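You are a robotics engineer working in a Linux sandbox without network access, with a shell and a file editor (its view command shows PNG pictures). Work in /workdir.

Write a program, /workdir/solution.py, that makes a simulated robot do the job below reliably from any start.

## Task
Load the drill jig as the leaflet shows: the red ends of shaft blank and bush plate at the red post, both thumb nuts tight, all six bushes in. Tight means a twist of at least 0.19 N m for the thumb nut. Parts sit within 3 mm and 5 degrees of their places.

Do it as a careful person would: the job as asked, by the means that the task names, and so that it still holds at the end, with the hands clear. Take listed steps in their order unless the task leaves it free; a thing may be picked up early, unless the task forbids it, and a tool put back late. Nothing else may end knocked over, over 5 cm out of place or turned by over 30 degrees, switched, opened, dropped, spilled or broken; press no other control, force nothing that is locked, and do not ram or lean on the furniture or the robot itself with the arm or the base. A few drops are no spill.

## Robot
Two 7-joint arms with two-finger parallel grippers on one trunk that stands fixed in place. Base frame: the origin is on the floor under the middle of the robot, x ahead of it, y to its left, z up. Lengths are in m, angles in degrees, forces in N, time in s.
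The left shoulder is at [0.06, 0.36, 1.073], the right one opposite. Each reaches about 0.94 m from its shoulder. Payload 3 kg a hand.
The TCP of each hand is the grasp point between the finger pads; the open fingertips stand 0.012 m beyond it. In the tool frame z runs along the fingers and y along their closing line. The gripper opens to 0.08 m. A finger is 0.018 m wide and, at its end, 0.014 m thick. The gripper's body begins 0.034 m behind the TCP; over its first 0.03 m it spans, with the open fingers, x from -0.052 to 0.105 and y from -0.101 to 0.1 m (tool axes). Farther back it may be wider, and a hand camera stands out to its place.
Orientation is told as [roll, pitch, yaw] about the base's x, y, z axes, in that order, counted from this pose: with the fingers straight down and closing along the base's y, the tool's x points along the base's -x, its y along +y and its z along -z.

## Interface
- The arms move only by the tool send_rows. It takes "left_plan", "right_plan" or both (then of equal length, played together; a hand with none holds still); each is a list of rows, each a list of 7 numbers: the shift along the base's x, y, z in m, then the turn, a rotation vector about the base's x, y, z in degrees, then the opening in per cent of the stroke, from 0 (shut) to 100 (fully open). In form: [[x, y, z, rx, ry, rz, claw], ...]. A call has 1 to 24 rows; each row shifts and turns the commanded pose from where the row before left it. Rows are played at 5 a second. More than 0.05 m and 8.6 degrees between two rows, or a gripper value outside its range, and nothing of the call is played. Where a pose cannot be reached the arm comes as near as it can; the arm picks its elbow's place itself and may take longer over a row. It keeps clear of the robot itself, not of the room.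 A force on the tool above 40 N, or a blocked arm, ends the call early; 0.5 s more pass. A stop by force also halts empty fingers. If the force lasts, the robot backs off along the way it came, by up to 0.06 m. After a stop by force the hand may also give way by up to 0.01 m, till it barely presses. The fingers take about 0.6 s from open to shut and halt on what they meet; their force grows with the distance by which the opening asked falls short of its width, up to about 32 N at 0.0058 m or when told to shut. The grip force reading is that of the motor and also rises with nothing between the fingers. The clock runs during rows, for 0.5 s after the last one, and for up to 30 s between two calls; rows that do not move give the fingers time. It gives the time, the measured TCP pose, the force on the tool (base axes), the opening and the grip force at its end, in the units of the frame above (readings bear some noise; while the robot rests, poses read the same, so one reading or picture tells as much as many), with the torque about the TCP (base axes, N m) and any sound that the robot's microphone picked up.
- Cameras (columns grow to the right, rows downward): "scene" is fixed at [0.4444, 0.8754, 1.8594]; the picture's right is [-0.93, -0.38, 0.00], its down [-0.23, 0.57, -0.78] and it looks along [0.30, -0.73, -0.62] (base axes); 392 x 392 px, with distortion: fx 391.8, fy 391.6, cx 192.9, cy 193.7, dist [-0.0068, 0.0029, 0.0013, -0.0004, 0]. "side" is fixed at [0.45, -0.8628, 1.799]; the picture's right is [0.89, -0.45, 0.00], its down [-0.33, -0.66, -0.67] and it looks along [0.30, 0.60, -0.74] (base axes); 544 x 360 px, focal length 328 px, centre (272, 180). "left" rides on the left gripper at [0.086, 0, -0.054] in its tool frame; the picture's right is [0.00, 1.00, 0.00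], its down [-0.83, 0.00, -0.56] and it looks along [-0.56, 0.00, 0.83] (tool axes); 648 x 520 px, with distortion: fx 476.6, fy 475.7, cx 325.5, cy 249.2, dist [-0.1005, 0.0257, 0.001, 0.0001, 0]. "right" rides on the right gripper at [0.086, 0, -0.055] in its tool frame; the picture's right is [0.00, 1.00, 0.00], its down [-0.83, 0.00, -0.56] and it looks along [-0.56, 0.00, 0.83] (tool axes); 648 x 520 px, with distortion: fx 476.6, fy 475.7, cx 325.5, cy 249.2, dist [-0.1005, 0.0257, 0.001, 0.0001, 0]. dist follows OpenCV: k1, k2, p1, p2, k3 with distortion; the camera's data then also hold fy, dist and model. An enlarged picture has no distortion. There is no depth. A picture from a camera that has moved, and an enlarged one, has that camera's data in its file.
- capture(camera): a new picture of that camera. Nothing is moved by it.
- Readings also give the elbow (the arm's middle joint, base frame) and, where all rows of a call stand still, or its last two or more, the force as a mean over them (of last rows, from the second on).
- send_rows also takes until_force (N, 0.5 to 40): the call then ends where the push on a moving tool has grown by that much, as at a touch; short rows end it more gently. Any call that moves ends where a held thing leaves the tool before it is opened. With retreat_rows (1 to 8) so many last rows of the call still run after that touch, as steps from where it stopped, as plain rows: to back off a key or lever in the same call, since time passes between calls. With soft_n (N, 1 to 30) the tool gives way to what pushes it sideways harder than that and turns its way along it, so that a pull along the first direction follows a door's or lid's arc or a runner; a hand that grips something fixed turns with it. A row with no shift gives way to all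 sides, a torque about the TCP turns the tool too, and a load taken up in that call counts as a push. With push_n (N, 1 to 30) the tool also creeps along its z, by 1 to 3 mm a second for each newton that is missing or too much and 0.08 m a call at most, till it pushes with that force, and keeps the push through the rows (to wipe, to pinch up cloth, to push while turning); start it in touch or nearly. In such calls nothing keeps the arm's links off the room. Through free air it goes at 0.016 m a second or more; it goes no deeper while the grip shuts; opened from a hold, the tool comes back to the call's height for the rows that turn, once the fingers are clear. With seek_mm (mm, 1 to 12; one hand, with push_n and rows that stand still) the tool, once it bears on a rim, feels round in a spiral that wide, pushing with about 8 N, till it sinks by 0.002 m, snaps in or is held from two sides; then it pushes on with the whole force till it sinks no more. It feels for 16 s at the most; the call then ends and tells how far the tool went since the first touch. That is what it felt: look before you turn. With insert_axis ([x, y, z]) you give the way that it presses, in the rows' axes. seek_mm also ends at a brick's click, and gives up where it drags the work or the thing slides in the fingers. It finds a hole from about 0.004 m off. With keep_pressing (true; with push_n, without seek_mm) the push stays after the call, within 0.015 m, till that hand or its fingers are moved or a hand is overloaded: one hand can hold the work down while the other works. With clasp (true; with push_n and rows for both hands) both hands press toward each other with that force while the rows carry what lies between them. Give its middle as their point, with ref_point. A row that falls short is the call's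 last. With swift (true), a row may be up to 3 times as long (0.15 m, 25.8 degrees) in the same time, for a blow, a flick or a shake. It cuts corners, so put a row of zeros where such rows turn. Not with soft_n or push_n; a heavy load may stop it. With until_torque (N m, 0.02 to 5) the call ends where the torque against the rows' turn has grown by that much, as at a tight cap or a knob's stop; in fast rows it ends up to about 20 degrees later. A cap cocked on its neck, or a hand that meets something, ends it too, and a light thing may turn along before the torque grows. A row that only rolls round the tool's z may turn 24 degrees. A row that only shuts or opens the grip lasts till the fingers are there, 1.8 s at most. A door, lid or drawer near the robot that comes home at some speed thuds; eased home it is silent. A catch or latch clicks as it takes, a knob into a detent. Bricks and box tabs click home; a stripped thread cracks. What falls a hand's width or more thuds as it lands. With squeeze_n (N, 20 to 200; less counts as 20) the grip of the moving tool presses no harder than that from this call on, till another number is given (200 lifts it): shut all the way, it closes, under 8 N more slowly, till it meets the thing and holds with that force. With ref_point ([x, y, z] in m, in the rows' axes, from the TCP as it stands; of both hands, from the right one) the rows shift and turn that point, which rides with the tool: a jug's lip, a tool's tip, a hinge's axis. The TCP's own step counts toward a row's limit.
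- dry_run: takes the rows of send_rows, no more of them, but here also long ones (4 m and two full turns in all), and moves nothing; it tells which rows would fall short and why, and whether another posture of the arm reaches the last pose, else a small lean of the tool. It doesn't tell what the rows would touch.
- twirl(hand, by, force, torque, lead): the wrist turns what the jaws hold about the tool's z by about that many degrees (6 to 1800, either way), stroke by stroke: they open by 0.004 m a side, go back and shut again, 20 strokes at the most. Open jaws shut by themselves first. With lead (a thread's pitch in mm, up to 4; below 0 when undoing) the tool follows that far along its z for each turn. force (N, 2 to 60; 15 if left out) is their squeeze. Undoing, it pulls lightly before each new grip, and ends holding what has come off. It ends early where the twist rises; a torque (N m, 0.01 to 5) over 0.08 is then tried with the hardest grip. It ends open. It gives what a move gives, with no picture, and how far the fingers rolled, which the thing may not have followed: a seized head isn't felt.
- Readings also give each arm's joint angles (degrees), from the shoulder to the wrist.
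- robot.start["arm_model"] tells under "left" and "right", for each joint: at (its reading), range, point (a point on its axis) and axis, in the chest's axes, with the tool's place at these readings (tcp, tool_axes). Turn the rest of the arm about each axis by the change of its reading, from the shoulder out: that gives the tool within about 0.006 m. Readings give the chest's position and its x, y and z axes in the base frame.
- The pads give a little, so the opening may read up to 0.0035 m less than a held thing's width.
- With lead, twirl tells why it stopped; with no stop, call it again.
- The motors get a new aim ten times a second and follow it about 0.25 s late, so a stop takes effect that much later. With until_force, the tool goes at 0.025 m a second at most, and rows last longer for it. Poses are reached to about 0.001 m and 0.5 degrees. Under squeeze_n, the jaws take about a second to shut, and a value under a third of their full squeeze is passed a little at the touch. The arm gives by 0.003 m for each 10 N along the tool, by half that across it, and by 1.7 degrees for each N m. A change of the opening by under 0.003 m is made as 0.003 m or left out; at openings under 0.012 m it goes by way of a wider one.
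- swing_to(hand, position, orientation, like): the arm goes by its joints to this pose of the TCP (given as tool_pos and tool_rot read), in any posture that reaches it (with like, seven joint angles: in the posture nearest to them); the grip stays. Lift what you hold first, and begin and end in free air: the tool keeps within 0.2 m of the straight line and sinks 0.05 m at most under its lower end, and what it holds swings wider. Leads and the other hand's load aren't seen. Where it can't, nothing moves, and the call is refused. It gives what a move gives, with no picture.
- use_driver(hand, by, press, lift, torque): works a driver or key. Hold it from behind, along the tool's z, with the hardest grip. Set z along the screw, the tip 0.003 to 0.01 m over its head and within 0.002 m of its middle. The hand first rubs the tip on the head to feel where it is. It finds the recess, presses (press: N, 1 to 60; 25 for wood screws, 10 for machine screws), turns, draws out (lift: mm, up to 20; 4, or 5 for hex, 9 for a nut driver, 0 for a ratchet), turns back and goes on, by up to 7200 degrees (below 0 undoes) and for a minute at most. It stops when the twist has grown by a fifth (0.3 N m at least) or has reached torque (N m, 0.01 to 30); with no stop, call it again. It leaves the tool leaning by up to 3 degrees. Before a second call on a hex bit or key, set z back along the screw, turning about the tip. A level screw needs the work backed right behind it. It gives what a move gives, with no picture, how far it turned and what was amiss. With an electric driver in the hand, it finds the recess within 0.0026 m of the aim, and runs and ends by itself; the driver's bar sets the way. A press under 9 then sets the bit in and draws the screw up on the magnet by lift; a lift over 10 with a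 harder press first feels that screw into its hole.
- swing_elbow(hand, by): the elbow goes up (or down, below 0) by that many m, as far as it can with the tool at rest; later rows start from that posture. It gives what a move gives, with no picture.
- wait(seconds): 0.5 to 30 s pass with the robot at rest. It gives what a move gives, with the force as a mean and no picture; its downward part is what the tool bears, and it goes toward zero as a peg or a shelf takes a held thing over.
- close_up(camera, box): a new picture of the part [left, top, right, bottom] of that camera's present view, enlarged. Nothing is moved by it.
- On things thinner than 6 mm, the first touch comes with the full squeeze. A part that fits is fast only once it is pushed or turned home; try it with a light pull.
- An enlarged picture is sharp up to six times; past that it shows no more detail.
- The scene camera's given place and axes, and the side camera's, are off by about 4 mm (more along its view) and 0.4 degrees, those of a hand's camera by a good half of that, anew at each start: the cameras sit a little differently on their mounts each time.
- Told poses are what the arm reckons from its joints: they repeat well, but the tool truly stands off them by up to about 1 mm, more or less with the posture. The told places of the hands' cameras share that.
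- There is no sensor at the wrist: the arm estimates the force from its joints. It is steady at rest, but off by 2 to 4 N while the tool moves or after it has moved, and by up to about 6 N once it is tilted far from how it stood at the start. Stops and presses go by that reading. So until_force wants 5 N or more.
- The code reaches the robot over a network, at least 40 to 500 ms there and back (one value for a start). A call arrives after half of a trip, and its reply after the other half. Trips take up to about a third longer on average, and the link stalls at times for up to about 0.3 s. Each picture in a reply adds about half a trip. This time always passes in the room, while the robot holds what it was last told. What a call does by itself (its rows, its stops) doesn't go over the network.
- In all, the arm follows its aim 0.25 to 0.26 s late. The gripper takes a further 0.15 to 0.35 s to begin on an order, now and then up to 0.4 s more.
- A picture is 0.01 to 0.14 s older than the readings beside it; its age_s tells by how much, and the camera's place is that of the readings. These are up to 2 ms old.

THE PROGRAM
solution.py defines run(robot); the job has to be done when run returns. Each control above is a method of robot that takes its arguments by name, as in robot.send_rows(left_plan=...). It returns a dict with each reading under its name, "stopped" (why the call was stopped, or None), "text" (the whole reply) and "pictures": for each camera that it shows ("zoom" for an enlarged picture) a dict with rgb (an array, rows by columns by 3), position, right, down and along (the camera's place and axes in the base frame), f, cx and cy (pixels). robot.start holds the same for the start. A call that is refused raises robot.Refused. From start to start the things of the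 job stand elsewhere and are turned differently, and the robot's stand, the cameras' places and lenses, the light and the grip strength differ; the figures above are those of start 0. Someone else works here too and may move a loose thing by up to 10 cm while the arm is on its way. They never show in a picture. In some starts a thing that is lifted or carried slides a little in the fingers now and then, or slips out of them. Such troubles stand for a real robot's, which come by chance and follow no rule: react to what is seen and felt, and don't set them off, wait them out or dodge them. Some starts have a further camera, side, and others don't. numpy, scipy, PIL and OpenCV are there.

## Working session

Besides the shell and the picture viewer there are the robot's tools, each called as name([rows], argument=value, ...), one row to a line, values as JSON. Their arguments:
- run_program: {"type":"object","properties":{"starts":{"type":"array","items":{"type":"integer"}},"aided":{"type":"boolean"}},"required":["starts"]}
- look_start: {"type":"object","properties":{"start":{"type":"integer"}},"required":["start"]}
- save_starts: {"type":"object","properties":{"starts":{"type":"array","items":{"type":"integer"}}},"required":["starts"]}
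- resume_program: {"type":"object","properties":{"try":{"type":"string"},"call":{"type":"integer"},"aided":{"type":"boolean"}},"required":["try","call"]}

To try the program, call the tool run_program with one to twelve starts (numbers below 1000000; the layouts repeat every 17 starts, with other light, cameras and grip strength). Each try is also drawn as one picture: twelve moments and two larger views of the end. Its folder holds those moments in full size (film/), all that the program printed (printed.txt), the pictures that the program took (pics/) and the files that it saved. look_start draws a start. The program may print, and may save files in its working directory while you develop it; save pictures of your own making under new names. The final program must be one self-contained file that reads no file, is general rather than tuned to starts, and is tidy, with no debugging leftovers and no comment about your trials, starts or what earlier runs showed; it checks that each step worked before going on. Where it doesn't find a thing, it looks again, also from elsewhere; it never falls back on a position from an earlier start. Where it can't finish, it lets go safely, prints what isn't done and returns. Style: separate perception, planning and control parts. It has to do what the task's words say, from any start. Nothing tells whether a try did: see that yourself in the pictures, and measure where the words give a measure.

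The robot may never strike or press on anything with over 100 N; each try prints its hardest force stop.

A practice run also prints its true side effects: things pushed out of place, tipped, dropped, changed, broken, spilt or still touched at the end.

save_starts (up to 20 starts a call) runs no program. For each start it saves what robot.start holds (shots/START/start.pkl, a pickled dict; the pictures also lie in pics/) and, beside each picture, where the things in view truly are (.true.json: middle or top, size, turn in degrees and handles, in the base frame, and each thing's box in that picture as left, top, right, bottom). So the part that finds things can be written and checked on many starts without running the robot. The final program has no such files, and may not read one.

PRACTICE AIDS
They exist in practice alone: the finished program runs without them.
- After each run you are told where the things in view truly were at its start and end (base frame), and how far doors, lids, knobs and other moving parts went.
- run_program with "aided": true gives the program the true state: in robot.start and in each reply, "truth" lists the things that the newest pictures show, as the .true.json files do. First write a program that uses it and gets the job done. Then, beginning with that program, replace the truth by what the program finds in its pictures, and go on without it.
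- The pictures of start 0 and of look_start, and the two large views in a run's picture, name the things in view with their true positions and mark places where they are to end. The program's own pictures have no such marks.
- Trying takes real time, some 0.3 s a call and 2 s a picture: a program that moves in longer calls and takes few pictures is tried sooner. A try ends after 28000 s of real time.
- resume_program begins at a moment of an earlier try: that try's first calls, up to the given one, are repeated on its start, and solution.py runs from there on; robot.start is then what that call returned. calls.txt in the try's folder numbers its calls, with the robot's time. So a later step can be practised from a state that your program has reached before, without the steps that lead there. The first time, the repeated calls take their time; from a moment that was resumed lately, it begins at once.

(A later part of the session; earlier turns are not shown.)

run_program(starts=[58,59,60,61,62,63,64,65,66,67,68,72], aided=true)

```text
start 58: the program did not end by itself; ended at 92 s after 42 calls; force stops 0; side effects: none; picture: runs/028_start58/film.png
truly, at the start (base frame, m): vee block middle [0.724, -0.485, 0.815], turned -48.0 degrees; vee block middle [0.573, -0.493, 0.815], turned 161.0 degrees; shaft blank middle [0.524, -0.23, 0.819], turned 90.0 degrees; bush plate middle [0.583, -0.208, 0.806], turned -102.0 degrees; drill bush middle [0.65, -0.062, 0.81], turned 0.0 degrees; drill bush middle [0.513, 0.024, 0.81], turned -6.0 degrees; drill bush middle [0.734, -0.054, 0.81], turned -77.0 degrees; drill bush middle [0.649, 0.114, 0.81], turned -38.0 degrees; drill bush middle [0.732, -0.008, 0.81], turned 23.0 degrees; drill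 bush middle [0.715, 0.056, 0.81], turned -47.0 degrees; thumb nut middle [0.512, -0.025, 0.807], turned -93.0 degrees; thumb nut middle [0.521, -0.405, 0.807], turned 98.0 degrees; green plug middle [0.513, 0.121, 0.806], turned -180.0 degrees; red plug middle [0.544, 0.126, 0.806], turned 0.0 degrees; blue plug middle [0.571, 0.121, 0.806], turned -180.0 degrees; yellow plug middle [0.6, 0.126, 0.806], turned -180.0 degrees
truly, at the end (base frame, m): vee block middle [0.724, -0.485, 0.815], turned -48.0 degrees; vee block middle [0.573, -0.493, 0.815], turned 161.0 degrees; shaft blank middle [0.524, -0.23, 0.819], turned 90.0 degrees; bush plate middle [0.583, -0.208, 0.806], turned -102.0 degrees; drill bush middle [0.65, -0.062, 0.81], turned 0.0 degrees; drill bush middle [0.513, 0.024, 0.81], turned -6.0 degrees; drill bush middle [0.734, -0.054, 0.81], turned -77.0 degrees; drill bush middle [0.649, 0.114, 0.81], turned -38.0 degrees; drill bush middle [0.732, -0.008, 0.81], turned 23.0 degrees; drill bush middle [0.715, 0.056, 0.81], turned -47.0 degrees; thumb nut middle [0.512, -0.025, 0.807], turned -93.0 degrees; thumb nut middle [0.521, -0.405, 0.807], turned 98.0 degrees; power key of the roller stand middle [0.792, -0.41, 0.821], slid to -0.0 (shut 0.0, open 0.002); idle roller middle [0.822, -0.41, 0.85], turned to 0.0 degrees (shut 0.0, open 360.0); driven roller middle [0.848, -0.41, 0.85], turned to 0.0 degrees (shut 0.0, open 360.0); reject crate middle [0.87, -0.09, 0.837], turned -90.0 degrees
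truly, parts that move: idle roller turns from 0 (shut) to 360 (open) degrees: 0 at the start, 0 to 0 on the way, 0 at the end; power key of the roller stand slides from 0 (shut) to 2 (open) mm: -0 at the start, -0 to -0 on the way, -0 at the end; driven roller turns from 0 (shut) to 360 (open) degrees: 0 at the start, 0 to 0 on the way, 0 at the end

start 59: the program ran to its end; ended at 1066 s after 426 calls; force stops 0; side effects: none; picture: runs/028_start59/film.png
truly, at the start (base frame, m): vee block middle [0.487, -0.525, 0.815], turned -9.0 degrees; vee block middle [0.633, -0.508, 0.815], turned 151.0 degrees; shaft blank middle [0.474, -0.28, 0.819], turned 90.0 degrees; bush plate middle [0.548, -0.263, 0.806], turned -90.0 degrees; drill bush middle [0.543, -0.009, 0.81], turned 25.0 degrees; drill bush middle [0.686, -0.058, 0.81], turned -26.0 degrees; drill bush middle [0.632, -0.108, 0.81], turned 8.0 degrees; drill bush middle [0.597, -0.111, 0.81], turned 140.0 degrees; drill bush middle [0.643, -0.024, 0.81], turned 168.0 degrees; drill bush middle [0.669, -0.097, 0.81], turned -38.0 degrees; thumb nut middle [0.474, -0.021, 0.807], turned 136.0 degrees; thumb nut middle [0.492, -0.463, 0.807], turned -87.0 degrees; green plug middle [0.463, 0.071, 0.806], turned -180.0 degrees; red plug middle [0.494, 0.076, 0.806], turned 0.0 degrees; blue plug middle [0.521, 0.071, 0.806], turned -180.0 degrees; yellow plug middle [0.55, 0.076, 0.806], turned -180.0 degrees
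truly, at the end (base frame, m): vee block middle [0.622, -0.218, 0.825], turned -90.0 degrees; vee block middle [0.622, -0.334, 0.825], turned 90.0 degrees; shaft blank middle [0.622, -0.279, 0.838], turned -90.0 degrees; bush plate middle [0.622, -0.28, 0.849], turned -90.0 degrees; drill bush middle [0.622, -0.259, 0.855], turned -75.0 degrees; drill bush middle [0.622, -0.205, 0.855], turned 84.0 degrees; drill bush middle [0.622, -0.232, 0.855], turned 28.0 degrees; drill bush middle [0.622, -0.313, 0.855], turned 40.0 degrees; drill bush middle [0.622, -0.286, 0.855], turned -122.0 degrees; drill bush middle [0.622, -0.352, 0.855], turned 52.0 degrees; thumb nut middle [0.622, -0.146, 0.862], turned 114.0 degrees; thumb nut middle [0.622, -0.414, 0.862], turned -111.0 degrees; idle roller middle [0.772, -0.46, 0.85], turned to 0.0 degrees (shut 0.0, open 360.0); driven roller middle [0.798, -0.46, 0.85], turned to 0.0 degrees (shut 0.0, open 360.0); reject crate middle [0.82, -0.14, 0.837], turned -90.0 degrees
truly, parts that move: power key of the roller stand slides from 0 (shut) to 2 (open) mm: -0 at the start, -0 to -0 on the way, -0 at the end; idle roller turns from 0 (shut) to 360 (open) degrees: 0 at the start, 0 to 0 on the way, 0 at the end; driven roller turns from 0 (shut) to 360 (open) degrees: 0 at the start, 0 to 0 on the way, 0 at the end; digital scale tare button slides from 0 (shut) to 2 (open) mm: -0 at the start, -0 to -0 on the way, -0 at the end
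[426] The jig is loaded.

start 60: the program ran to its end; ended at 1049 s after 401 calls; force stops 0; side effects: none; picture: runs/028_start60/film.png
truly, at the start (base frame, m): vee block middle [0.434, -0.458, 0.815], turned -174.0 degrees; vee block middle [0.495, -0.473, 0.815], turned -172.0 degrees; shaft blank middle [0.424, -0.28, 0.819], turned 90.0 degrees; bush plate middle [0.498, -0.267, 0.806], turned -87.0 degrees; drill bush middle [0.463, 0.02, 0.81], turned -153.0 degrees; drill bush middle [0.484, -0.076, 0.815], turned -90.0 degrees; drill bush middle [0.647, -0.081, 0.81], turned -69.0 degrees; drill bush middle [0.612, 0.023, 0.81], turned -45.0 degrees; drill bush middle [0.418, -0.058, 0.81], turned 150.0 degrees; drill bush middle [0.634, -0.028, 0.81], turned 66.0 degrees; thumb nut middle [0.414, -0.011, 0.807], turned -49.0 degrees; thumb nut middle [0.387, -0.445, 0.807], turned -3.0 degrees; blue plug middle [0.471, 0.071, 0.806], turned -180.0 degrees; yellow plug middle [0.5, 0.076, 0.806], turned -180.0 degrees; red plug middle [0.444, 0.076, 0.806], turned 0.0 degrees; green plug middle [0.413, 0.071, 0.806], turned -180.0 degrees
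truly, at the end (base frame, m): vee block middle [0.572, -0.218, 0.825], turned -90.0 degrees; vee block middle [0.572, -0.334, 0.825], turned -90.0 degrees; shaft blank middle [0.572, -0.279, 0.838], turned -90.0 degrees; bush plate middle [0.572, -0.28, 0.849], turned -90.0 degrees; drill bush middle [0.572, -0.286, 0.855], turned -153.0 degrees; drill bush middle [0.573, -0.205, 0.855], turned -90.0 degrees; drill bush middle [0.572, -0.233, 0.855], turned 31.0 degrees; drill bush middle [0.572, -0.259, 0.855], turned -104.0 degrees; drill bush middle [0.572, -0.313, 0.855], turned 160.0 degrees; drill bush middle [0.572, -0.353, 0.855], turned 166.0 degrees; thumb nut middle [0.572, -0.146, 0.862], turned -138.0 degrees; thumb nut middle [0.572, -0.414, 0.862], turned -32.0 degrees; idle roller middle [0.722, -0.46, 0.85], turned to 0.0 degrees (shut 0.0, open 360.0); power key of the roller stand middle [0.692, -0.46, 0.821], slid to -0.0 (shut 0.0, open 0.002); driven roller middle [0.748, -0.46, 0.85], turned to 0.0 degrees (shut 0.0, open 360.0); reject crate middle [0.77, -0.14, 0.837], turned -90.0 degrees
truly, parts that move: idle roller turns from 0 (shut) to 360 (open) degrees: 0 at the start, 0 to 0 on the way, 0 at the end; power key of the roller stand slides from 0 (shut) to 2 (open) mm: -0 at the start, -0 to -0 on the way, -0 at the end; driven roller turns from 0 (shut) to 360 (open) degrees: 0 at the start, 0 to 0 on the way, 0 at the end; digital scale tare button slides from 0 (shut) to 2 (open) mm: -0 at the start, -0 to -0 on the way, -0 at the end
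[401] The jig is loaded.

start 61: the program ran to its end; ended at 1086 s after 395 calls; force stops 0; side effects: none; picture: runs/028_start61/film.png
truly, at the start (base frame, m): vee block middle [0.481, -0.473, 0.815], turned -8.0 degrees; vee block middle [0.637, -0.429, 0.815], turned -3.0 degrees; shaft blank middle [0.424, -0.23, 0.819], turned 90.0 degrees; bush plate middle [0.487, -0.227, 0.806], turned -91.0 degrees; drill bush middle [0.436, 0.049, 0.81], turned 108.0 degrees; drill bush middle [0.482, 0.068, 0.81], turned -106.0 degrees; drill bush middle [0.547, 0.089, 0.81], turned -8.0 degrees; drill bush middle [0.605, 0.015, 0.81], turned -177.0 degrees; drill bush middle [0.641, -0.175, 0.81], turned 10.0 degrees; drill bush middle [0.606, 0.063, 0.81], turned -110.0 degrees; thumb nut middle [0.423, -0.041, 0.807], turned -33.0 degrees; thumb nut middle [0.451, -0.41, 0.807], turned -7.0 degrees; yellow plug middle [0.5, 0.126, 0.806], turned 180.0 degrees; idle roller middle [0.721, -0.41, 0.85], turned to 0.0 degrees (shut 0.0, open 360.0); blue plug middle [0.471, 0.121, 0.806], turned 180.0 degrees; power key of the roller stand middle [0.692, -0.41, 0.821], slid to -0.0 (shut 0.0, open 0.002)
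truly, at the end (base frame, m): vee block middle [0.572, -0.168, 0.825], turned -90.0 degrees; vee block middle [0.572, -0.284, 0.825], turned 90.0 degrees; shaft blank middle [0.572, -0.229, 0.838], turned -90.0 degrees; bush plate middle [0.572, -0.23, 0.849], turned -90.0 degrees; drill bush middle [0.572, -0.262, 0.855], turned 112.0 degrees; drill bush middle [0.572, -0.209, 0.855], turned -176.0 degrees; drill bush middle [0.572, -0.181, 0.855], turned 22.0 degrees; drill bush middle [0.572, -0.235, 0.855], turned -104.0 degrees; drill bush middle [0.572, -0.302, 0.855], turned 110.0 degrees; drill bush middle [0.572, -0.154, 0.855], turned -112.0 degrees; thumb nut middle [0.572, -0.096, 0.862], turned -75.0 degrees; thumb nut middle [0.572, -0.364, 0.862], turned -34.0 degrees; idle roller middle [0.721, -0.41, 0.85], turned to 0.0 degrees (shut 0.0, open 360.0); power key of the roller stand middle [0.692, -0.41, 0.821], slid to -0.0 (shut 0.0, open 0.002); driven roller middle [0.748, -0.41, 0.85], turned to 0.0 degrees (shut 0.0, open 360.0); reject crate middle [0.77, -0.09, 0.837], turned -90.0 degrees
truly, parts that move: idle roller turns from 0 (shut) to 360 (open) degrees: 0 at the start, 0 to 0 on the way, 0 at the end; power key of the roller stand slides from 0 (shut) to 2 (open) mm: -0 at the start, -0 to -0 on the way, -0 at the end; driven roller turns from 0 (shut) to 360 (open) degrees: 0 at the start, 0 to 0 on the way, 0 at the end; right bench drawer slides from 0 (shut) to 340 (open) mm: 0 at the start, 0 to 0 on the way, 0 at the end
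[395] The jig is loaded.

start 62: the program ran to its end; ended at 1417 s after 454 calls; force stops 0; side effects: none; picture: runs/028_start62/film.png
truly, at the start (base frame, m): vee block middle [0.522, -0.506, 0.815], turned 17.0 degrees; vee block middle [0.708, -0.437, 0.815], turned 48.0 degrees; shaft blank middle [0.524, -0.23, 0.819], turned 90.0 degrees; bush plate middle [0.587, -0.216, 0.806], turned -84.0 degrees; drill bush middle [0.505, -0.018, 0.81], turned 175.0 degrees; drill bush middle [0.722, 0.024, 0.81], turned -25.0 degrees; drill bush middle [0.744, 0.095, 0.81], turned -123.0 degrees; drill bush middle [0.62, -0.026, 0.815], turned -90.0 degrees; drill bush middle [0.65, 0.076, 0.81], turned 135.0 degrees; drill bush middle [0.661, -0.059, 0.81], turned 25.0 degrees; thumb nut middle [0.515, 0.03, 0.807], turned 19.0 degrees; thumb nut middle [0.643, -0.493, 0.807], turned 36.0 degrees; yellow plug middle [0.6, 0.126, 0.806], turned -180.0 degrees; blue plug middle [0.571, 0.121, 0.806], turned -180.0 degrees; red plug middle [0.544, 0.126, 0.806], turned 0.0 degrees; green plug middle [0.513, 0.121, 0.806], turned -180.0 degrees
truly, at the end (base frame, m): vee block middle [0.672, -0.168, 0.825], turned 90.0 degrees; vee block middle [0.672, -0.284, 0.825], turned 90.0 degrees; shaft blank middle [0.672, -0.229, 0.838], turned -90.0 degrees; bush plate middle [0.672, -0.23, 0.849], turned -90.0 degrees; drill bush middle [0.673, -0.235, 0.855], turned -166.0 degrees; drill bush middle [0.673, -0.302, 0.855], turned 64.0 degrees; drill bush middle [0.673, -0.262, 0.855], turned -151.0 degrees; drill bush middle [0.673, -0.155, 0.855], turned -86.0 degrees; drill bush middle [0.672, -0.181, 0.855], turned 134.0 degrees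; drill bush middle [0.672, -0.209, 0.855], turned -64.0 degrees; thumb nut middle [0.672, -0.096, 0.862], turned -10.0 degrees; thumb nut middle [0.672, -0.364, 0.862], turned 19.0 degrees; idle roller middle [0.822, -0.41, 0.85], turned to 0.0 degrees (shut 0.0, open 360.0); power key of the roller stand middle [0.792, -0.41, 0.821], slid to -0.0 (shut 0.0, open 0.002); driven roller middle [0.848, -0.41, 0.85], turned to 0.0 degrees (shut 0.0, open 360.0); reject crate middle [0.87, -0.09, 0.837], turned -90.0 degrees
truly, parts that move: idle roller turns from 0 (shut) to 360 (open) degrees: 0 at the start, 0 to 0 on the way, 0 at the end; power key of the roller stand slides from 0 (shut) to 2 (open) mm: -0 at the start, -0 to -0 on the way, -0 at the end; driven roller turns from 0 (shut) to 360 (open) degrees: 0 at the start, 0 to 0 on the way, 0 at the end
[83] Setback: the vee block is no longer there.
[454] The jig is loaded.

start 63: the program did not end by itself; ended at 80 s after 39 calls; force stops 0; side effects: none; picture: runs/028_start63/film.png
truly, at the start (base frame, m): vee block middle [0.563, -0.548, 0.815], turned -22.0 degrees; vee block middle [0.637, -0.631, 0.815], turned 138.0 degrees; shaft blank middle [0.524, -0.33, 0.819], turned 90.0 degrees; bush plate middle [0.588, -0.33, 0.806], turned 90.0 degrees; drill bush middle [0.658, -0.058, 0.81], turned 129.0 degrees; drill bush middle [0.539, -0.054, 0.81], turned -39.0 degrees; drill bush middle [0.68, -0.097, 0.81], turned 25.0 degrees; drill bush middle [0.557, -0.116, 0.81], turned 12.0 degrees; drill bush middle [0.73, -0.052, 0.81], turned -14.0 degrees; drill bush middle [0.743, -0.176, 0.81], turned 116.0 degrees; thumb nut middle [0.527, -0.156, 0.807],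 turned 17.0 degrees; thumb nut middle [0.521, -0.491, 0.807], turned 58.0 degrees; dial needle middle [0.814, 0.47, 0.931], turned to -0.1 degrees (shut 0.0, open 576.0); dial arm middle [0.838, 0.466, 0.925], turned to -0.0 degrees (shut 0.0, open 100.0); dial plunger middle [0.825, 0.47, 0.874], slid to -0.0 (shut 0.0, open 0.008)
truly, at the end (base frame, m): vee block middle [0.563, -0.548, 0.815], turned -22.0 degrees; vee block middle [0.637, -0.631, 0.815], turned 138.0 degrees; shaft blank middle [0.524, -0.33, 0.819], turned 90.0 degrees; bush plate middle [0.588, -0.33, 0.806], turned 90.0 degrees; drill bush middle [0.658, -0.058, 0.81], turned 129.0 degrees; drill bush middle [0.539, -0.054, 0.81], turned -39.0 degrees; drill bush middle [0.68, -0.097, 0.81], turned 25.0 degrees; drill bush middle [0.557, -0.116, 0.81], turned 12.0 degrees; drill bush middle [0.73, -0.052, 0.81], turned -14.0 degrees; drill bush middle [0.743, -0.176, 0.81], turned 116.0 degrees; thumb nut middle [0.527, -0.156, 0.807], turned 17.0 degrees; thumb nut middle [0.521, -0.491, 0.807], turned 58.0 degrees; power key of the roller stand middle [0.792, -0.51, 0.821], slid to -0.0 (shut 0.0, open 0.002); idle roller middle [0.821, -0.51, 0.85], turned to 0.0 degrees (shut 0.0, open 360.0); driven roller middle [0.848, -0.51, 0.85], turned to 0.0 degrees (shut 0.0, open 360.0)
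truly, parts that move: dial needle turns from 0 (shut) to 576 (open) degrees: -0.1 at the start, -0.1 to -0.1 on the way, -0.1 at the end; dial arm turns from 0 (shut) to 100 (open) degrees: -0 at the start, -0 to -0 on the way, -0 at the end; dial plunger slides from 0 (shut) to 8 (open) mm: -0 at the start, -0 to -0 on the way, -0 at the end; idle roller turns from 0 (shut) to 360 (open) degrees: 0 at the start, 0 to 0 on the way, 0 at the end; power key of the roller stand slides from 0 (shut) to 2 (open) mm: -0 at the start, -0 to -0 on the way, -0 at the end; driven roller turns from 0 (shut) to 360 (open) degrees: 0 at the start, 0 to 0 on the way, 0 at the end

start 64: the program ran to its end; ended at 1776 s after 525 calls; force stops 0; side effects: none; picture: runs/028_start64/film.png
truly, at the start (base frame, m): vee block middle [0.676, -0.546, 0.815], turned -93.0 degrees; vee block middle [0.634, -0.487, 0.815], turned -29.0 degrees; shaft blank middle [0.474, -0.28, 0.819], turned 90.0 degrees; bush plate middle [0.543, -0.3, 0.806], turned -96.0 degrees; drill bush middle [0.659, 0.06, 0.81], turned 104.0 degrees; drill bush middle [0.568, -0.015, 0.81], turned 115.0 degrees; drill bush middle [0.589, -0.112, 0.81], turned -16.0 degrees; drill bush middle [0.661, -0.031, 0.81], turned 145.0 degrees; drill bush middle [0.692, -0.103, 0.81], turned 17.0 degrees; drill bush middle [0.64, -0.077, 0.807], turned -155.0 degrees; thumb nut middle [0.475, -0.005, 0.807], turned -113.0 degrees; thumb nut middle [0.515, -0.538, 0.807], turned 138.0 degrees; green plug middle [0.463, 0.071, 0.806], turned -180.0 degrees; red plug middle [0.494, 0.076, 0.806], turned 0.0 degrees; blue plug middle [0.521, 0.071, 0.806], turned -180.0 degrees; yellow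 plug middle [0.55, 0.076, 0.806], turned -180.0 degrees
truly, at the end (base frame, m): vee block middle [0.622, -0.218, 0.825], turned -90.0 degrees; vee block middle [0.622, -0.334, 0.825], turned -90.0 degrees; shaft blank middle [0.622, -0.281, 0.838], turned -90.0 degrees; bush plate middle [0.622, -0.28, 0.849], turned -90.0 degrees; drill bush middle [0.622, -0.313, 0.855], turned 17.0 degrees; drill bush middle [0.622, -0.259, 0.855], turned 120.0 degrees; drill bush middle [0.622, -0.352, 0.855], turned 2.0 degrees; drill bush middle [0.622, -0.286, 0.855], turned -135.0 degrees; drill bush middle [0.622, -0.232, 0.855], turned -72.0 degrees; drill bush middle [0.622, -0.205, 0.855], turned -171.0 degrees; thumb nut middle [0.622, -0.146, 0.862], turned -141.0 degrees; thumb nut middle [0.622, -0.414, 0.862], turned 109.0 degrees; idle roller middle [0.772, -0.46, 0.85], turned to 0.0 degrees (shut 0.0, open 360.0); power key of the roller stand middle [0.742, -0.46, 0.821], slid to -0.0 (shut 0.0, open 0.002); driven roller middle [0.798, -0.46, 0.85], turned to 0.0 degrees (shut 0.0, open 360.0); reject crate middle [0.82, -0.14, 0.837], turned -90.0 degrees
truly, parts that move: idle roller turns from 0 (shut) to 360 (open) degrees: 0 at the start, 0 to 0 on the way, 0 at the end; power key of the roller stand slides from 0 (shut) to 2 (open) mm: -0 at the start, -0 to -0 on the way, -0 at the end; driven roller turns from 0 (shut) to 360 (open) degrees: 0 at the start, 0 to 0 on the way, 0 at the end; right bench drawer slides from 0 (shut) to 340 (open) mm: 0 at the start, 0 to 0 on the way, 0 at the end
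[525] The jig is loaded.

start 65: the program ran to its end; ended at 1477 s after 490 calls; force stops 0; side effects: none; picture: runs/028_start65/film.png
truly, at the start (base frame, m): vee block middle [0.54, -0.52, 0.815], turned -83.0 degrees; vee block middle [0.682, -0.546, 0.815], turned 143.0 degrees; shaft blank middle [0.474, -0.28, 0.819], turned 90.0 degrees; bush plate middle [0.538, -0.28, 0.806], turned -89.0 degrees; drill bush middle [0.577, 0.017, 0.81], turned 141.0 degrees; drill bush middle [0.532, -0.115, 0.808], turned -177.0 degrees; drill bush middle [0.452, -0.001, 0.81], turned 65.0 degrees; drill bush middle [0.622, -0.106, 0.808], turned 179.0 degrees; drill bush middle [0.661, -0.017, 0.81], turned 109.0 degrees; drill bush middle [0.658, 0.028, 0.81], turned 35.0 degrees; thumb nut middle [0.472, -0.069, 0.807], turned 42.0 degrees; thumb nut middle [0.476, -0.448, 0.807], turned -67.0 degrees; green plug middle [0.463, 0.071, 0.806], turned 180.0 degrees; red plug middle [0.494, 0.076, 0.806], turned 0.0 degrees; blue plug middle [0.521, 0.071, 0.806], turned 180.0 degrees; yellow plug middle [0.55, 0.076, 0.806], turned 180.0 degrees
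truly, at the end (base frame, m): vee block middle [0.622, -0.334, 0.825], turned -90.0 degrees; vee block middle [0.622, -0.218, 0.825], turned 90.0 degrees; shaft blank middle [0.622, -0.28, 0.838], turned -90.0 degrees; bush plate middle [0.622, -0.28, 0.849], turned -90.0 degrees; drill bush middle [0.622, -0.286, 0.855], turned 140.0 degrees; drill bush middle [0.622, -0.205, 0.855], turned -132.0 degrees; drill bush middle [0.622, -0.232, 0.855], turned 64.0 degrees; drill bush middle [0.622, -0.26, 0.855], turned 58.0 degrees; drill bush middle [0.621, -0.353, 0.855], turned 101.0 degrees; drill bush middle [0.622, -0.313, 0.855], turned 95.0 degrees; thumb nut middle [0.622, -0.146, 0.862], turned 14.0 degrees; thumb nut middle [0.622, -0.414, 0.862], turned -107.0 degrees; idle roller middle [0.771, -0.46, 0.85], turned to 0.0 degrees (shut 0.0, open 360.0); driven roller middle [0.798, -0.46, 0.85], turned to 0.0 degrees (shut 0.0, open 360.0); reject crate middle [0.82, -0.14, 0.837], turned -90.0 degrees
truly, parts that move: idle roller turns from 0 (shut) to 360 (open) degrees: 0 at the start, 0 to 0 on the way, 0 at the end; power key of the roller stand slides from 0 (shut) to 2 (open) mm: -0 at the start, -0 to -0 on the way, -0 at the end; driven roller turns from 0 (shut) to 360 (open) degrees: 0 at the start, 0 to 0 on the way, 0 at the end; right bench drawer slides from 0 (shut) to 340 (open) mm: 0 at the start, 0 to 0 on the way, 0 at the end
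[490] The jig is loaded.

start 66: the program ran to its end; ended at 1425 s after 533 calls; force stops 0; side effects: none; picture: runs/028_start66/film.png
truly, at the start (base frame, m): vee block middle [0.65, -0.472, 0.815], turned 71.0 degrees; vee block middle [0.531, -0.495, 0.815], turned -6.0 degrees; shaft blank middle [0.474, -0.28, 0.819], turned 90.0 degrees; bush plate middle [0.536, -0.301, 0.806], turned -91.0 degrees; drill bush middle [0.583, -0.122, 0.81], turned 151.0 degrees; drill bush middle [0.503, -0.082, 0.81], turned 38.0 degrees; drill bush middle [0.661, 0.053, 0.81], turned -76.0 degrees; drill bush middle [0.51, 0.021, 0.81], turned 60.0 degrees; drill bush middle [0.667, 0.013, 0.81], turned -84.0 degrees; drill bush middle [0.595, 0.035, 0.81], turned -87.0 degrees; thumb nut middle [0.45, -0.071, 0.807], turned -8.0 degrees; thumb nut middle [0.466, -0.543, 0.807], turned 150.0 degrees; yellow plug middle [0.55, 0.076, 0.806], turned -180.0 degrees; blue plug middle [0.521, 0.071, 0.806], turned -180.0 degrees; red plug middle [0.494, 0.076, 0.806], turned 0.0 degrees; green plug middle [0.463, 0.071, 0.806], turned -180.0 degrees
truly, at the end (base frame, m): vee block middle [0.622, -0.334, 0.825], turned 90.0 degrees; vee block middle [0.622, -0.218, 0.825], turned -90.0 degrees; shaft blank middle [0.622, -0.281, 0.838], turned -90.0 degrees; bush plate middle [0.622, -0.28, 0.849], turned -90.0 degrees; drill bush middle [0.622, -0.259, 0.855], turned 131.0 degrees; drill bush middle [0.622, -0.232, 0.855], turned 108.0 degrees; drill bush middle [0.622, -0.287, 0.855], turned -9.0 degrees; drill bush middle [0.622, -0.206, 0.855], turned 0.0 degrees; drill bush middle [0.622, -0.353, 0.855], turned -122.0 degrees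; drill bush middle [0.622, -0.313, 0.855], turned -137.0 degrees; thumb nut middle [0.622, -0.414, 0.862], turned -40.0 degrees; thumb nut middle [0.622, -0.146, 0.862], turned 123.0 degrees; idle roller middle [0.772, -0.46, 0.85], turned to 0.0 degrees (shut 0.0, open 360.0); power key of the roller stand middle [0.742, -0.46, 0.821], slid to -0.0 (shut 0.0, open 0.002); driven roller middle [0.798, -0.46, 0.85], turned to 0.0 degrees (shut 0.0, open 360.0); reject crate middle [0.82, -0.14, 0.837], turned -90.0 degrees
truly, parts that move: power key of the roller stand slides from 0 (shut) to 2 (open) mm: -0 at the start, -0 to -0 on the way, -0 at the end; idle roller turns from 0 (shut) to 360 (open) degrees: 0 at the start, 0 to 0 on the way, 0 at the end; driven roller turns from 0 (shut) to 360 (open) degrees: 0 at the start, 0 to 0 on the way, 0 at the end
[129] Setback: the shaft blank slipped out of the fingers.
[435] Setback: the drill bush slipped out of the fingers.
[533] The jig is loaded.

start 67: the program did not end by itself; ended at 99 s after 42 calls; force stops 0; side effects: none; picture: runs/028_start67/film.png
truly, at the start (base frame, m): vee block middle [0.574, -0.477, 0.815], turned 83.0 degrees; vee block middle [0.781, -0.427, 0.815], turned -134.0 degrees; shaft blank middle [0.574, -0.23, 0.819], turned 90.0 degrees; bush plate middle [0.632, -0.327, 0.806], turned -89.0 degrees; drill bush middle [0.672, -0.052, 0.81], turned 44.0 degrees; drill bush middle [0.599, 0.066, 0.81], turned -53.0 degrees; drill bush middle [0.754, 0.092, 0.81], turned -78.0 degrees; drill bush middle [0.688, 0.057, 0.81], turned 79.0 degrees; drill bush middle [0.761, -0.02, 0.81], turned 114.0 degrees; drill bush middle [0.637, 0.075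, 0.81], turned -5.0 degrees; thumb nut middle [0.562, -0.028, 0.807], turned -81.0 degrees; thumb nut middle [0.547, -0.407, 0.807], turned -134.0 degrees; red plug middle [0.594, 0.126, 0.806], turned 0.0 degrees; blue plug middle [0.621, 0.121, 0.806], turned -180.0 degrees; green plug middle [0.563, 0.121, 0.806], turned -180.0 degrees; yellow plug middle [0.65, 0.126, 0.806], turned -180.0 degrees
truly, at the end (base frame, m): vee block middle [0.574, -0.477, 0.815], turned 83.0 degrees; vee block middle [0.781, -0.427, 0.815], turned -134.0 degrees; shaft blank middle [0.574, -0.23, 0.819], turned 90.0 degrees; bush plate middle [0.632, -0.327, 0.806], turned -89.0 degrees; drill bush middle [0.672, -0.052, 0.81], turned 44.0 degrees; drill bush middle [0.599, 0.066, 0.81], turned -53.0 degrees; drill bush middle [0.754, 0.092, 0.81], turned -78.0 degrees; drill bush middle [0.688, 0.057, 0.81], turned 79.0 degrees; drill bush middle [0.761, -0.02, 0.81], turned 114.0 degrees; drill bush middle [0.637, 0.075, 0.81], turned -5.0 degrees; thumb nut middle [0.562, -0.028, 0.807], turned -81.0 degrees; thumb nut middle [0.547, -0.407, 0.807], turned -134.0 degrees; power key of the roller stand middle [0.842, -0.41, 0.821], slid to -0.0 (shut 0.0, open 0.002); idle roller middle [0.871, -0.41, 0.85], turned to 0.0 degrees (shut 0.0, open 360.0); driven roller middle [0.899, -0.41, 0.85], turned to 0.0 degrees (shut 0.0, open 360.0); reject crate middle [0.92, -0.09, 0.837], turned -90.0 degrees
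truly, parts that move: idle roller turns from 0 (shut) to 360 (open) degrees: 0 at the start, 0 to 0 on the way, 0 at the end; power key of the roller stand slides from 0 (shut) to 2 (open) mm: -0 at the start, -0 to -0 on the way, -0 at the end; driven roller turns from 0 (shut) to 360 (open) degrees: 0 at the start, 0 to 0 on the way, 0 at the end

start 68: the program ran to its end; ended at 1568 s after 488 calls; force stops 0; side effects: none; picture: runs/028_start68/film.png
truly, at the start (base frame, m): vee block middle [0.543, -0.488, 0.815], turned -9.0 degrees; vee block middle [0.632, -0.508, 0.815], turned -13.0 degrees; shaft blank middle [0.474, -0.23, 0.819], turned 90.0 degrees; bush plate middle [0.541, -0.266, 0.806], turned -85.0 degrees; drill bush middle [0.534, 0.01, 0.815], turned -90.0 degrees; drill bush middle [0.489, -0.054, 0.81], turned 127.0 degrees; drill bush middle [0.609, 0.091, 0.81], turned 49.0 degrees; drill bush middle [0.57, -0.026, 0.815], turned -90.0 degrees; drill bush middle [0.662, -0.018, 0.81], turned 115.0 degrees; drill bush middle [0.697, -0.103, 0.81], turned 103.0 degrees; thumb nut middle [0.444, -0.014, 0.807], turned 17.0 degrees; thumb nut middle [0.467, -0.471, 0.807], turned -99.0 degrees; blue plug middle [0.521, 0.121, 0.806], turned -180.0 degrees; yellow plug middle [0.55, 0.126, 0.806], turned -180.0 degrees; red plug middle [0.494, 0.126, 0.806], turned 0.0 degrees; green plug middle [0.463, 0.121, 0.806], turned -180.0 degrees
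truly, at the end (base frame, m): vee block middle [0.622, -0.168, 0.825], turned -90.0 degrees; vee block middle [0.622, -0.284, 0.825], turned 90.0 degrees; shaft blank middle [0.622, -0.229, 0.838], turned -90.0 degrees; bush plate middle [0.622, -0.23, 0.849], turned -90.0 degrees; drill bush middle [0.622, -0.155, 0.855], turned -90.0 degrees; drill bush middle [0.623, -0.182, 0.855], turned 157.0 degrees; drill bush middle [0.623, -0.263, 0.855], turned 49.0 degrees; drill bush middle [0.623, -0.209, 0.855], turned -93.0 degrees; drill bush middle [0.622, -0.302, 0.855], turned 96.0 degrees; drill bush middle [0.622, -0.236, 0.855], turned 13.0 degrees; thumb nut middle [0.622, -0.096, 0.862], turned -13.0 degrees; thumb nut middle [0.622, -0.364, 0.862], turned -122.0 degrees; idle roller middle [0.772, -0.41, 0.85], turned to 0.0 degrees (shut 0.0, open 360.0); power key of the roller stand middle [0.742, -0.41, 0.821], slid to -0.0 (shut 0.0, open 0.002); driven roller middle [0.798, -0.41, 0.85], turned to 0.0 degrees (shut 0.0, open 360.0); reject crate middle [0.82, -0.09, 0.837], turned -90.0 degrees
truly, parts that move: idle roller turns from 0 (shut) to 360 (open) degrees: 0 at the start, 0 to 0 on the way, 0 at the end; power key of the roller stand slides from 0 (shut) to 2 (open) mm: -0 at the start, -0 to -0 on the way, -0 at the end; driven roller turns from 0 (shut) to 360 (open) degrees: 0 at the start, 0 to 0 on the way, 0 at the end; right bench drawer slides from 0 (shut) to 340 (open) mm: 0 at the start, 0 to 0 on the way, 0 at the end
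[104] Setback: the vee block is no longer there.
[488] The jig is loaded.

start 72: the program ran to its end; ended at 1353 s after 460 calls; force stops 0; side effects: none; picture: runs/028_start72/film.png
truly, at the start (base frame, m): vee block middle [0.746, -0.367, 0.815], turned -52.0 degrees; vee block middle [0.624, -0.418, 0.815], turned -16.0 degrees; shaft blank middle [0.524, -0.23, 0.819], turned 90.0 degrees; bush plate middle [0.566, -0.21, 0.806], turned -88.0 degrees; drill bush middle [0.592, 0.044, 0.808], turned 0.0 degrees; drill bush middle [0.584, -0.026, 0.815], turned -90.0 degrees; drill bush middle [0.738, 0.0, 0.81], turned 12.0 degrees; drill bush middle [0.622, -0.062, 0.807], turned 61.0 degrees; drill bush middle [0.521, -0.002, 0.81], turned 52.0 degrees; drill bush middle [0.679, 0.11, 0.81], turned -44.0 degrees; thumb nut middle [0.504, -0.056, 0.807], turned -77.0 degrees; thumb nut middle [0.57, -0.401, 0.807], turned -113.0 degrees; blue plug middle [0.571, 0.121, 0.806], turned 180.0 degrees; red plug middle [0.544, 0.126, 0.806], turned 0.0 degrees; yellow plug middle [0.6, 0.126, 0.806], turned 180.0 degrees; green plug middle [0.513, 0.121, 0.806], turned 180.0 degrees
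truly, at the end (base frame, m): vee block middle [0.672, -0.168, 0.825], turned -90.0 degrees; vee block middle [0.672, -0.284, 0.825], turned -90.0 degrees; shaft blank middle [0.672, -0.231, 0.838], turned -90.0 degrees; bush plate middle [0.672, -0.23, 0.849], turned -90.0 degrees; drill bush middle [0.673, -0.155, 0.855], turned 172.0 degrees; drill bush middle [0.672, -0.182, 0.855], turned -90.0 degrees; drill bush middle [0.672, -0.263, 0.855], turned 112.0 degrees; drill bush middle [0.672, -0.209, 0.855], turned 110.0 degrees; drill bush middle [0.672, -0.302, 0.855], turned 52.0 degrees; drill bush middle [0.672, -0.236, 0.855], turned -12.0 degrees; thumb nut middle [0.672, -0.096, 0.862], turned -98.0 degrees; thumb nut middle [0.672, -0.364, 0.862], turned -128.0 degrees; idle roller middle [0.821, -0.41, 0.85], turned to 0.0 degrees (shut 0.0, open 360.0); power key of the roller stand middle [0.792, -0.41, 0.821], slid to -0.0 (shut 0.0, open 0.002); driven roller middle [0.848, -0.41, 0.85], turned to 0.0 degrees (shut 0.0, open 360.0); reject crate middle [0.87, -0.09, 0.837], turned -90.0 degrees
truly, parts that move: idle roller turns from 0 (shut) to 360 (open) degrees: 0 at the start, 0 to 0 on the way, 0 at the end; power key of the roller stand slides from 0 (shut) to 2 (open) mm: -0 at the start, -0 to -0 on the way, -0 at the end; driven roller turns from 0 (shut) to 360 (open) degrees: 0 at the start, 0 to 0 on the way, 0 at the end; right bench drawer slides from 0 (shut) to 340 (open) mm: 0 at the start, 0 to 0 on the way, 0 at the end
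[460] The jig is loaded.
```

```bash
cd /workdir; for s in 58 63 67; do echo == $s; cat runs/028_start$s/printed.txt | tail -5; tail -3 runs/028_start$s/trace.txt | cut -c1-200; tail -3 runs/028_start$s/calls.txt; ls -la --time-style=full-iso runs/028_start$s | awk '{print $5,$7,$9}' | tr '\n' ';'; echo; done; free -m; cat /sys/fs/cgroup/memory.max /sys/fs/cgroup/memory.peak /sys/fs/cgroup/memory.events 2>/dev/null; dmesg 2>/dev/null | tail -5; ps aux --sort=-rss | head -8 | cut -c1-200
```

```text
== 58
[34 p15 61s] remap 13 views (8s)
[38 p17 84s] recognise vee block guess [ 573.9 -491.4  814.5] -> vee block [ 573.5 -491.9  815. ] up 1.00 s0.97 err [ 0.5  1.1 -0. ] tilt 0 yaw 161.0 col 0.92 
[42 p19 92s] recognise vee block guess [ 721.9 -483.4  814.5] -> vee block [ 723.9 -484.4  815.6] up 1.00 s0.96 err [-0.1  0.6  0.6] tilt 0 yaw -48.0 col 0.94 
40 88.2 s close_up
41 91.5 s send_rows
42 91.6 s close_up
  ;4096 03:45:28.460106634 .;4096 03:42:18.936099707 ..;793 00:00:00.000000000 calls.txt;4096 03:45:27.876106613 film;1212808 00:00:00.000000000 film.png;4096 03:44:11.277072106 pics;0 03:41:52.815667769 printed.txt;168140 03:44:11.356103816 rec.pkl;103346 03:41:52.482576099 solution.py;448 03:44:15.008103950 trace.txt;
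== 63
[31 p15 49s] remap 13 views (8s)
[35 p17 74s] recognise vee block guess [ 637.6 -630.4  814.6] -> vee block [ 636.8 -631.3  814.9] up 1.00 s0.93 err [-0.2 -0.3 -0.1] tilt 0 yaw 138.0 col 0.83 
[39 p19 80s] recognise vee block guess [ 563.6 -548.4  814.6] -> vee block [ 562.9 -547.7  814.9] up 1.00 s0.98 err [-0.1  0.3 -0.1] tilt 0 yaw -22.0 col 0.82 
37 77.3 s close_up
38 79.8 s send_rows
39 80.0 s close_up
  ;4096 03:45:19.500106307 .;4096 03:42:18.936099707 ..;733 00:00:00.000000000 calls.txt;4096 03:45:19.368106302 film;1204757 00:00:00.000000000 film.png;4096 03:44:06.777623864 pics;0 03:41:52.996098759 printed.txt;150587 03:44:06.868103652 rec.pkl;103346 03:41:52.689897717 solution.py;445 03:44:10.412103782 trace.txt;
== 67
[34 p15 66s] remap 13 views (7s)
[38 p17 89s] recognise vee block guess [ 574.  -475.8  814.5] -> vee block [ 573.6 -476.6  815.4] up 1.00 s1.00 err [-0.4  0.4  0.4] tilt 0 yaw 83.0 col 0.91 
[42 p19 99s] recognise vee block guess [ 780.  -427.8  814.5] -> vee block [ 781.5 -426.9  814.4] up 1.00 s0.87 err [ 0.5  0.1 -0.6] tilt 0 yaw -134.0 col 0.76 
40 94.8 s close_up
41 99.0 s send_rows
42 99.2 s close_up
  ;4096 03:45:39.880107052 .;4096 03:42:18.936099707 ..;793 00:00:00.000000000 calls.txt;4096 03:45:39.556107040 film;1222828 00:00:00.000000000 film.png;4096 03:44:12.881583951 pics;0 03:41:52.517711927 printed.txt;166998 03:44:12.976103875 rec.pkl;103346 03:41:52.148932029 solution.py;445 03:44:16.548104006 trace.txt;
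               total        used        free      shared  buff/cache   available
Mem:            3984         372        3469          13         381        3612
Swap:              0           0           0
USER       PID %CPU %MEM    VSZ   RSS TTY      STAT START   TIME COMMAND
root         1  0.4  0.3  67184 14216 ?        S<Ll Dec24   3:33 /process_api --firecracker-init --addr 0.0.0.0:2024 --max-ws-buffer-size 32768 --block-local-connections --log-vsock-port 5002 --contro
agent    10958  0.0  0.1   7112  4212 ?        R    04:13   0:00 ps aux --sort=-rss
agent      446  0.0  0.0   6068  3328 ?        Ss   Dec24   0:00 bash /dev/fd/3
agent    10926  0.0  0.0   6068  3320 ?        S    04:13   0:00 bash /dev/fd/3
agent    10960  0.0  0.0   7696  3244 ?        S    04:13   0:00 cut -c1-200
agent    10959  0.0  0.0   7696  3136 ?        S    04:13   0:00 head -8
```

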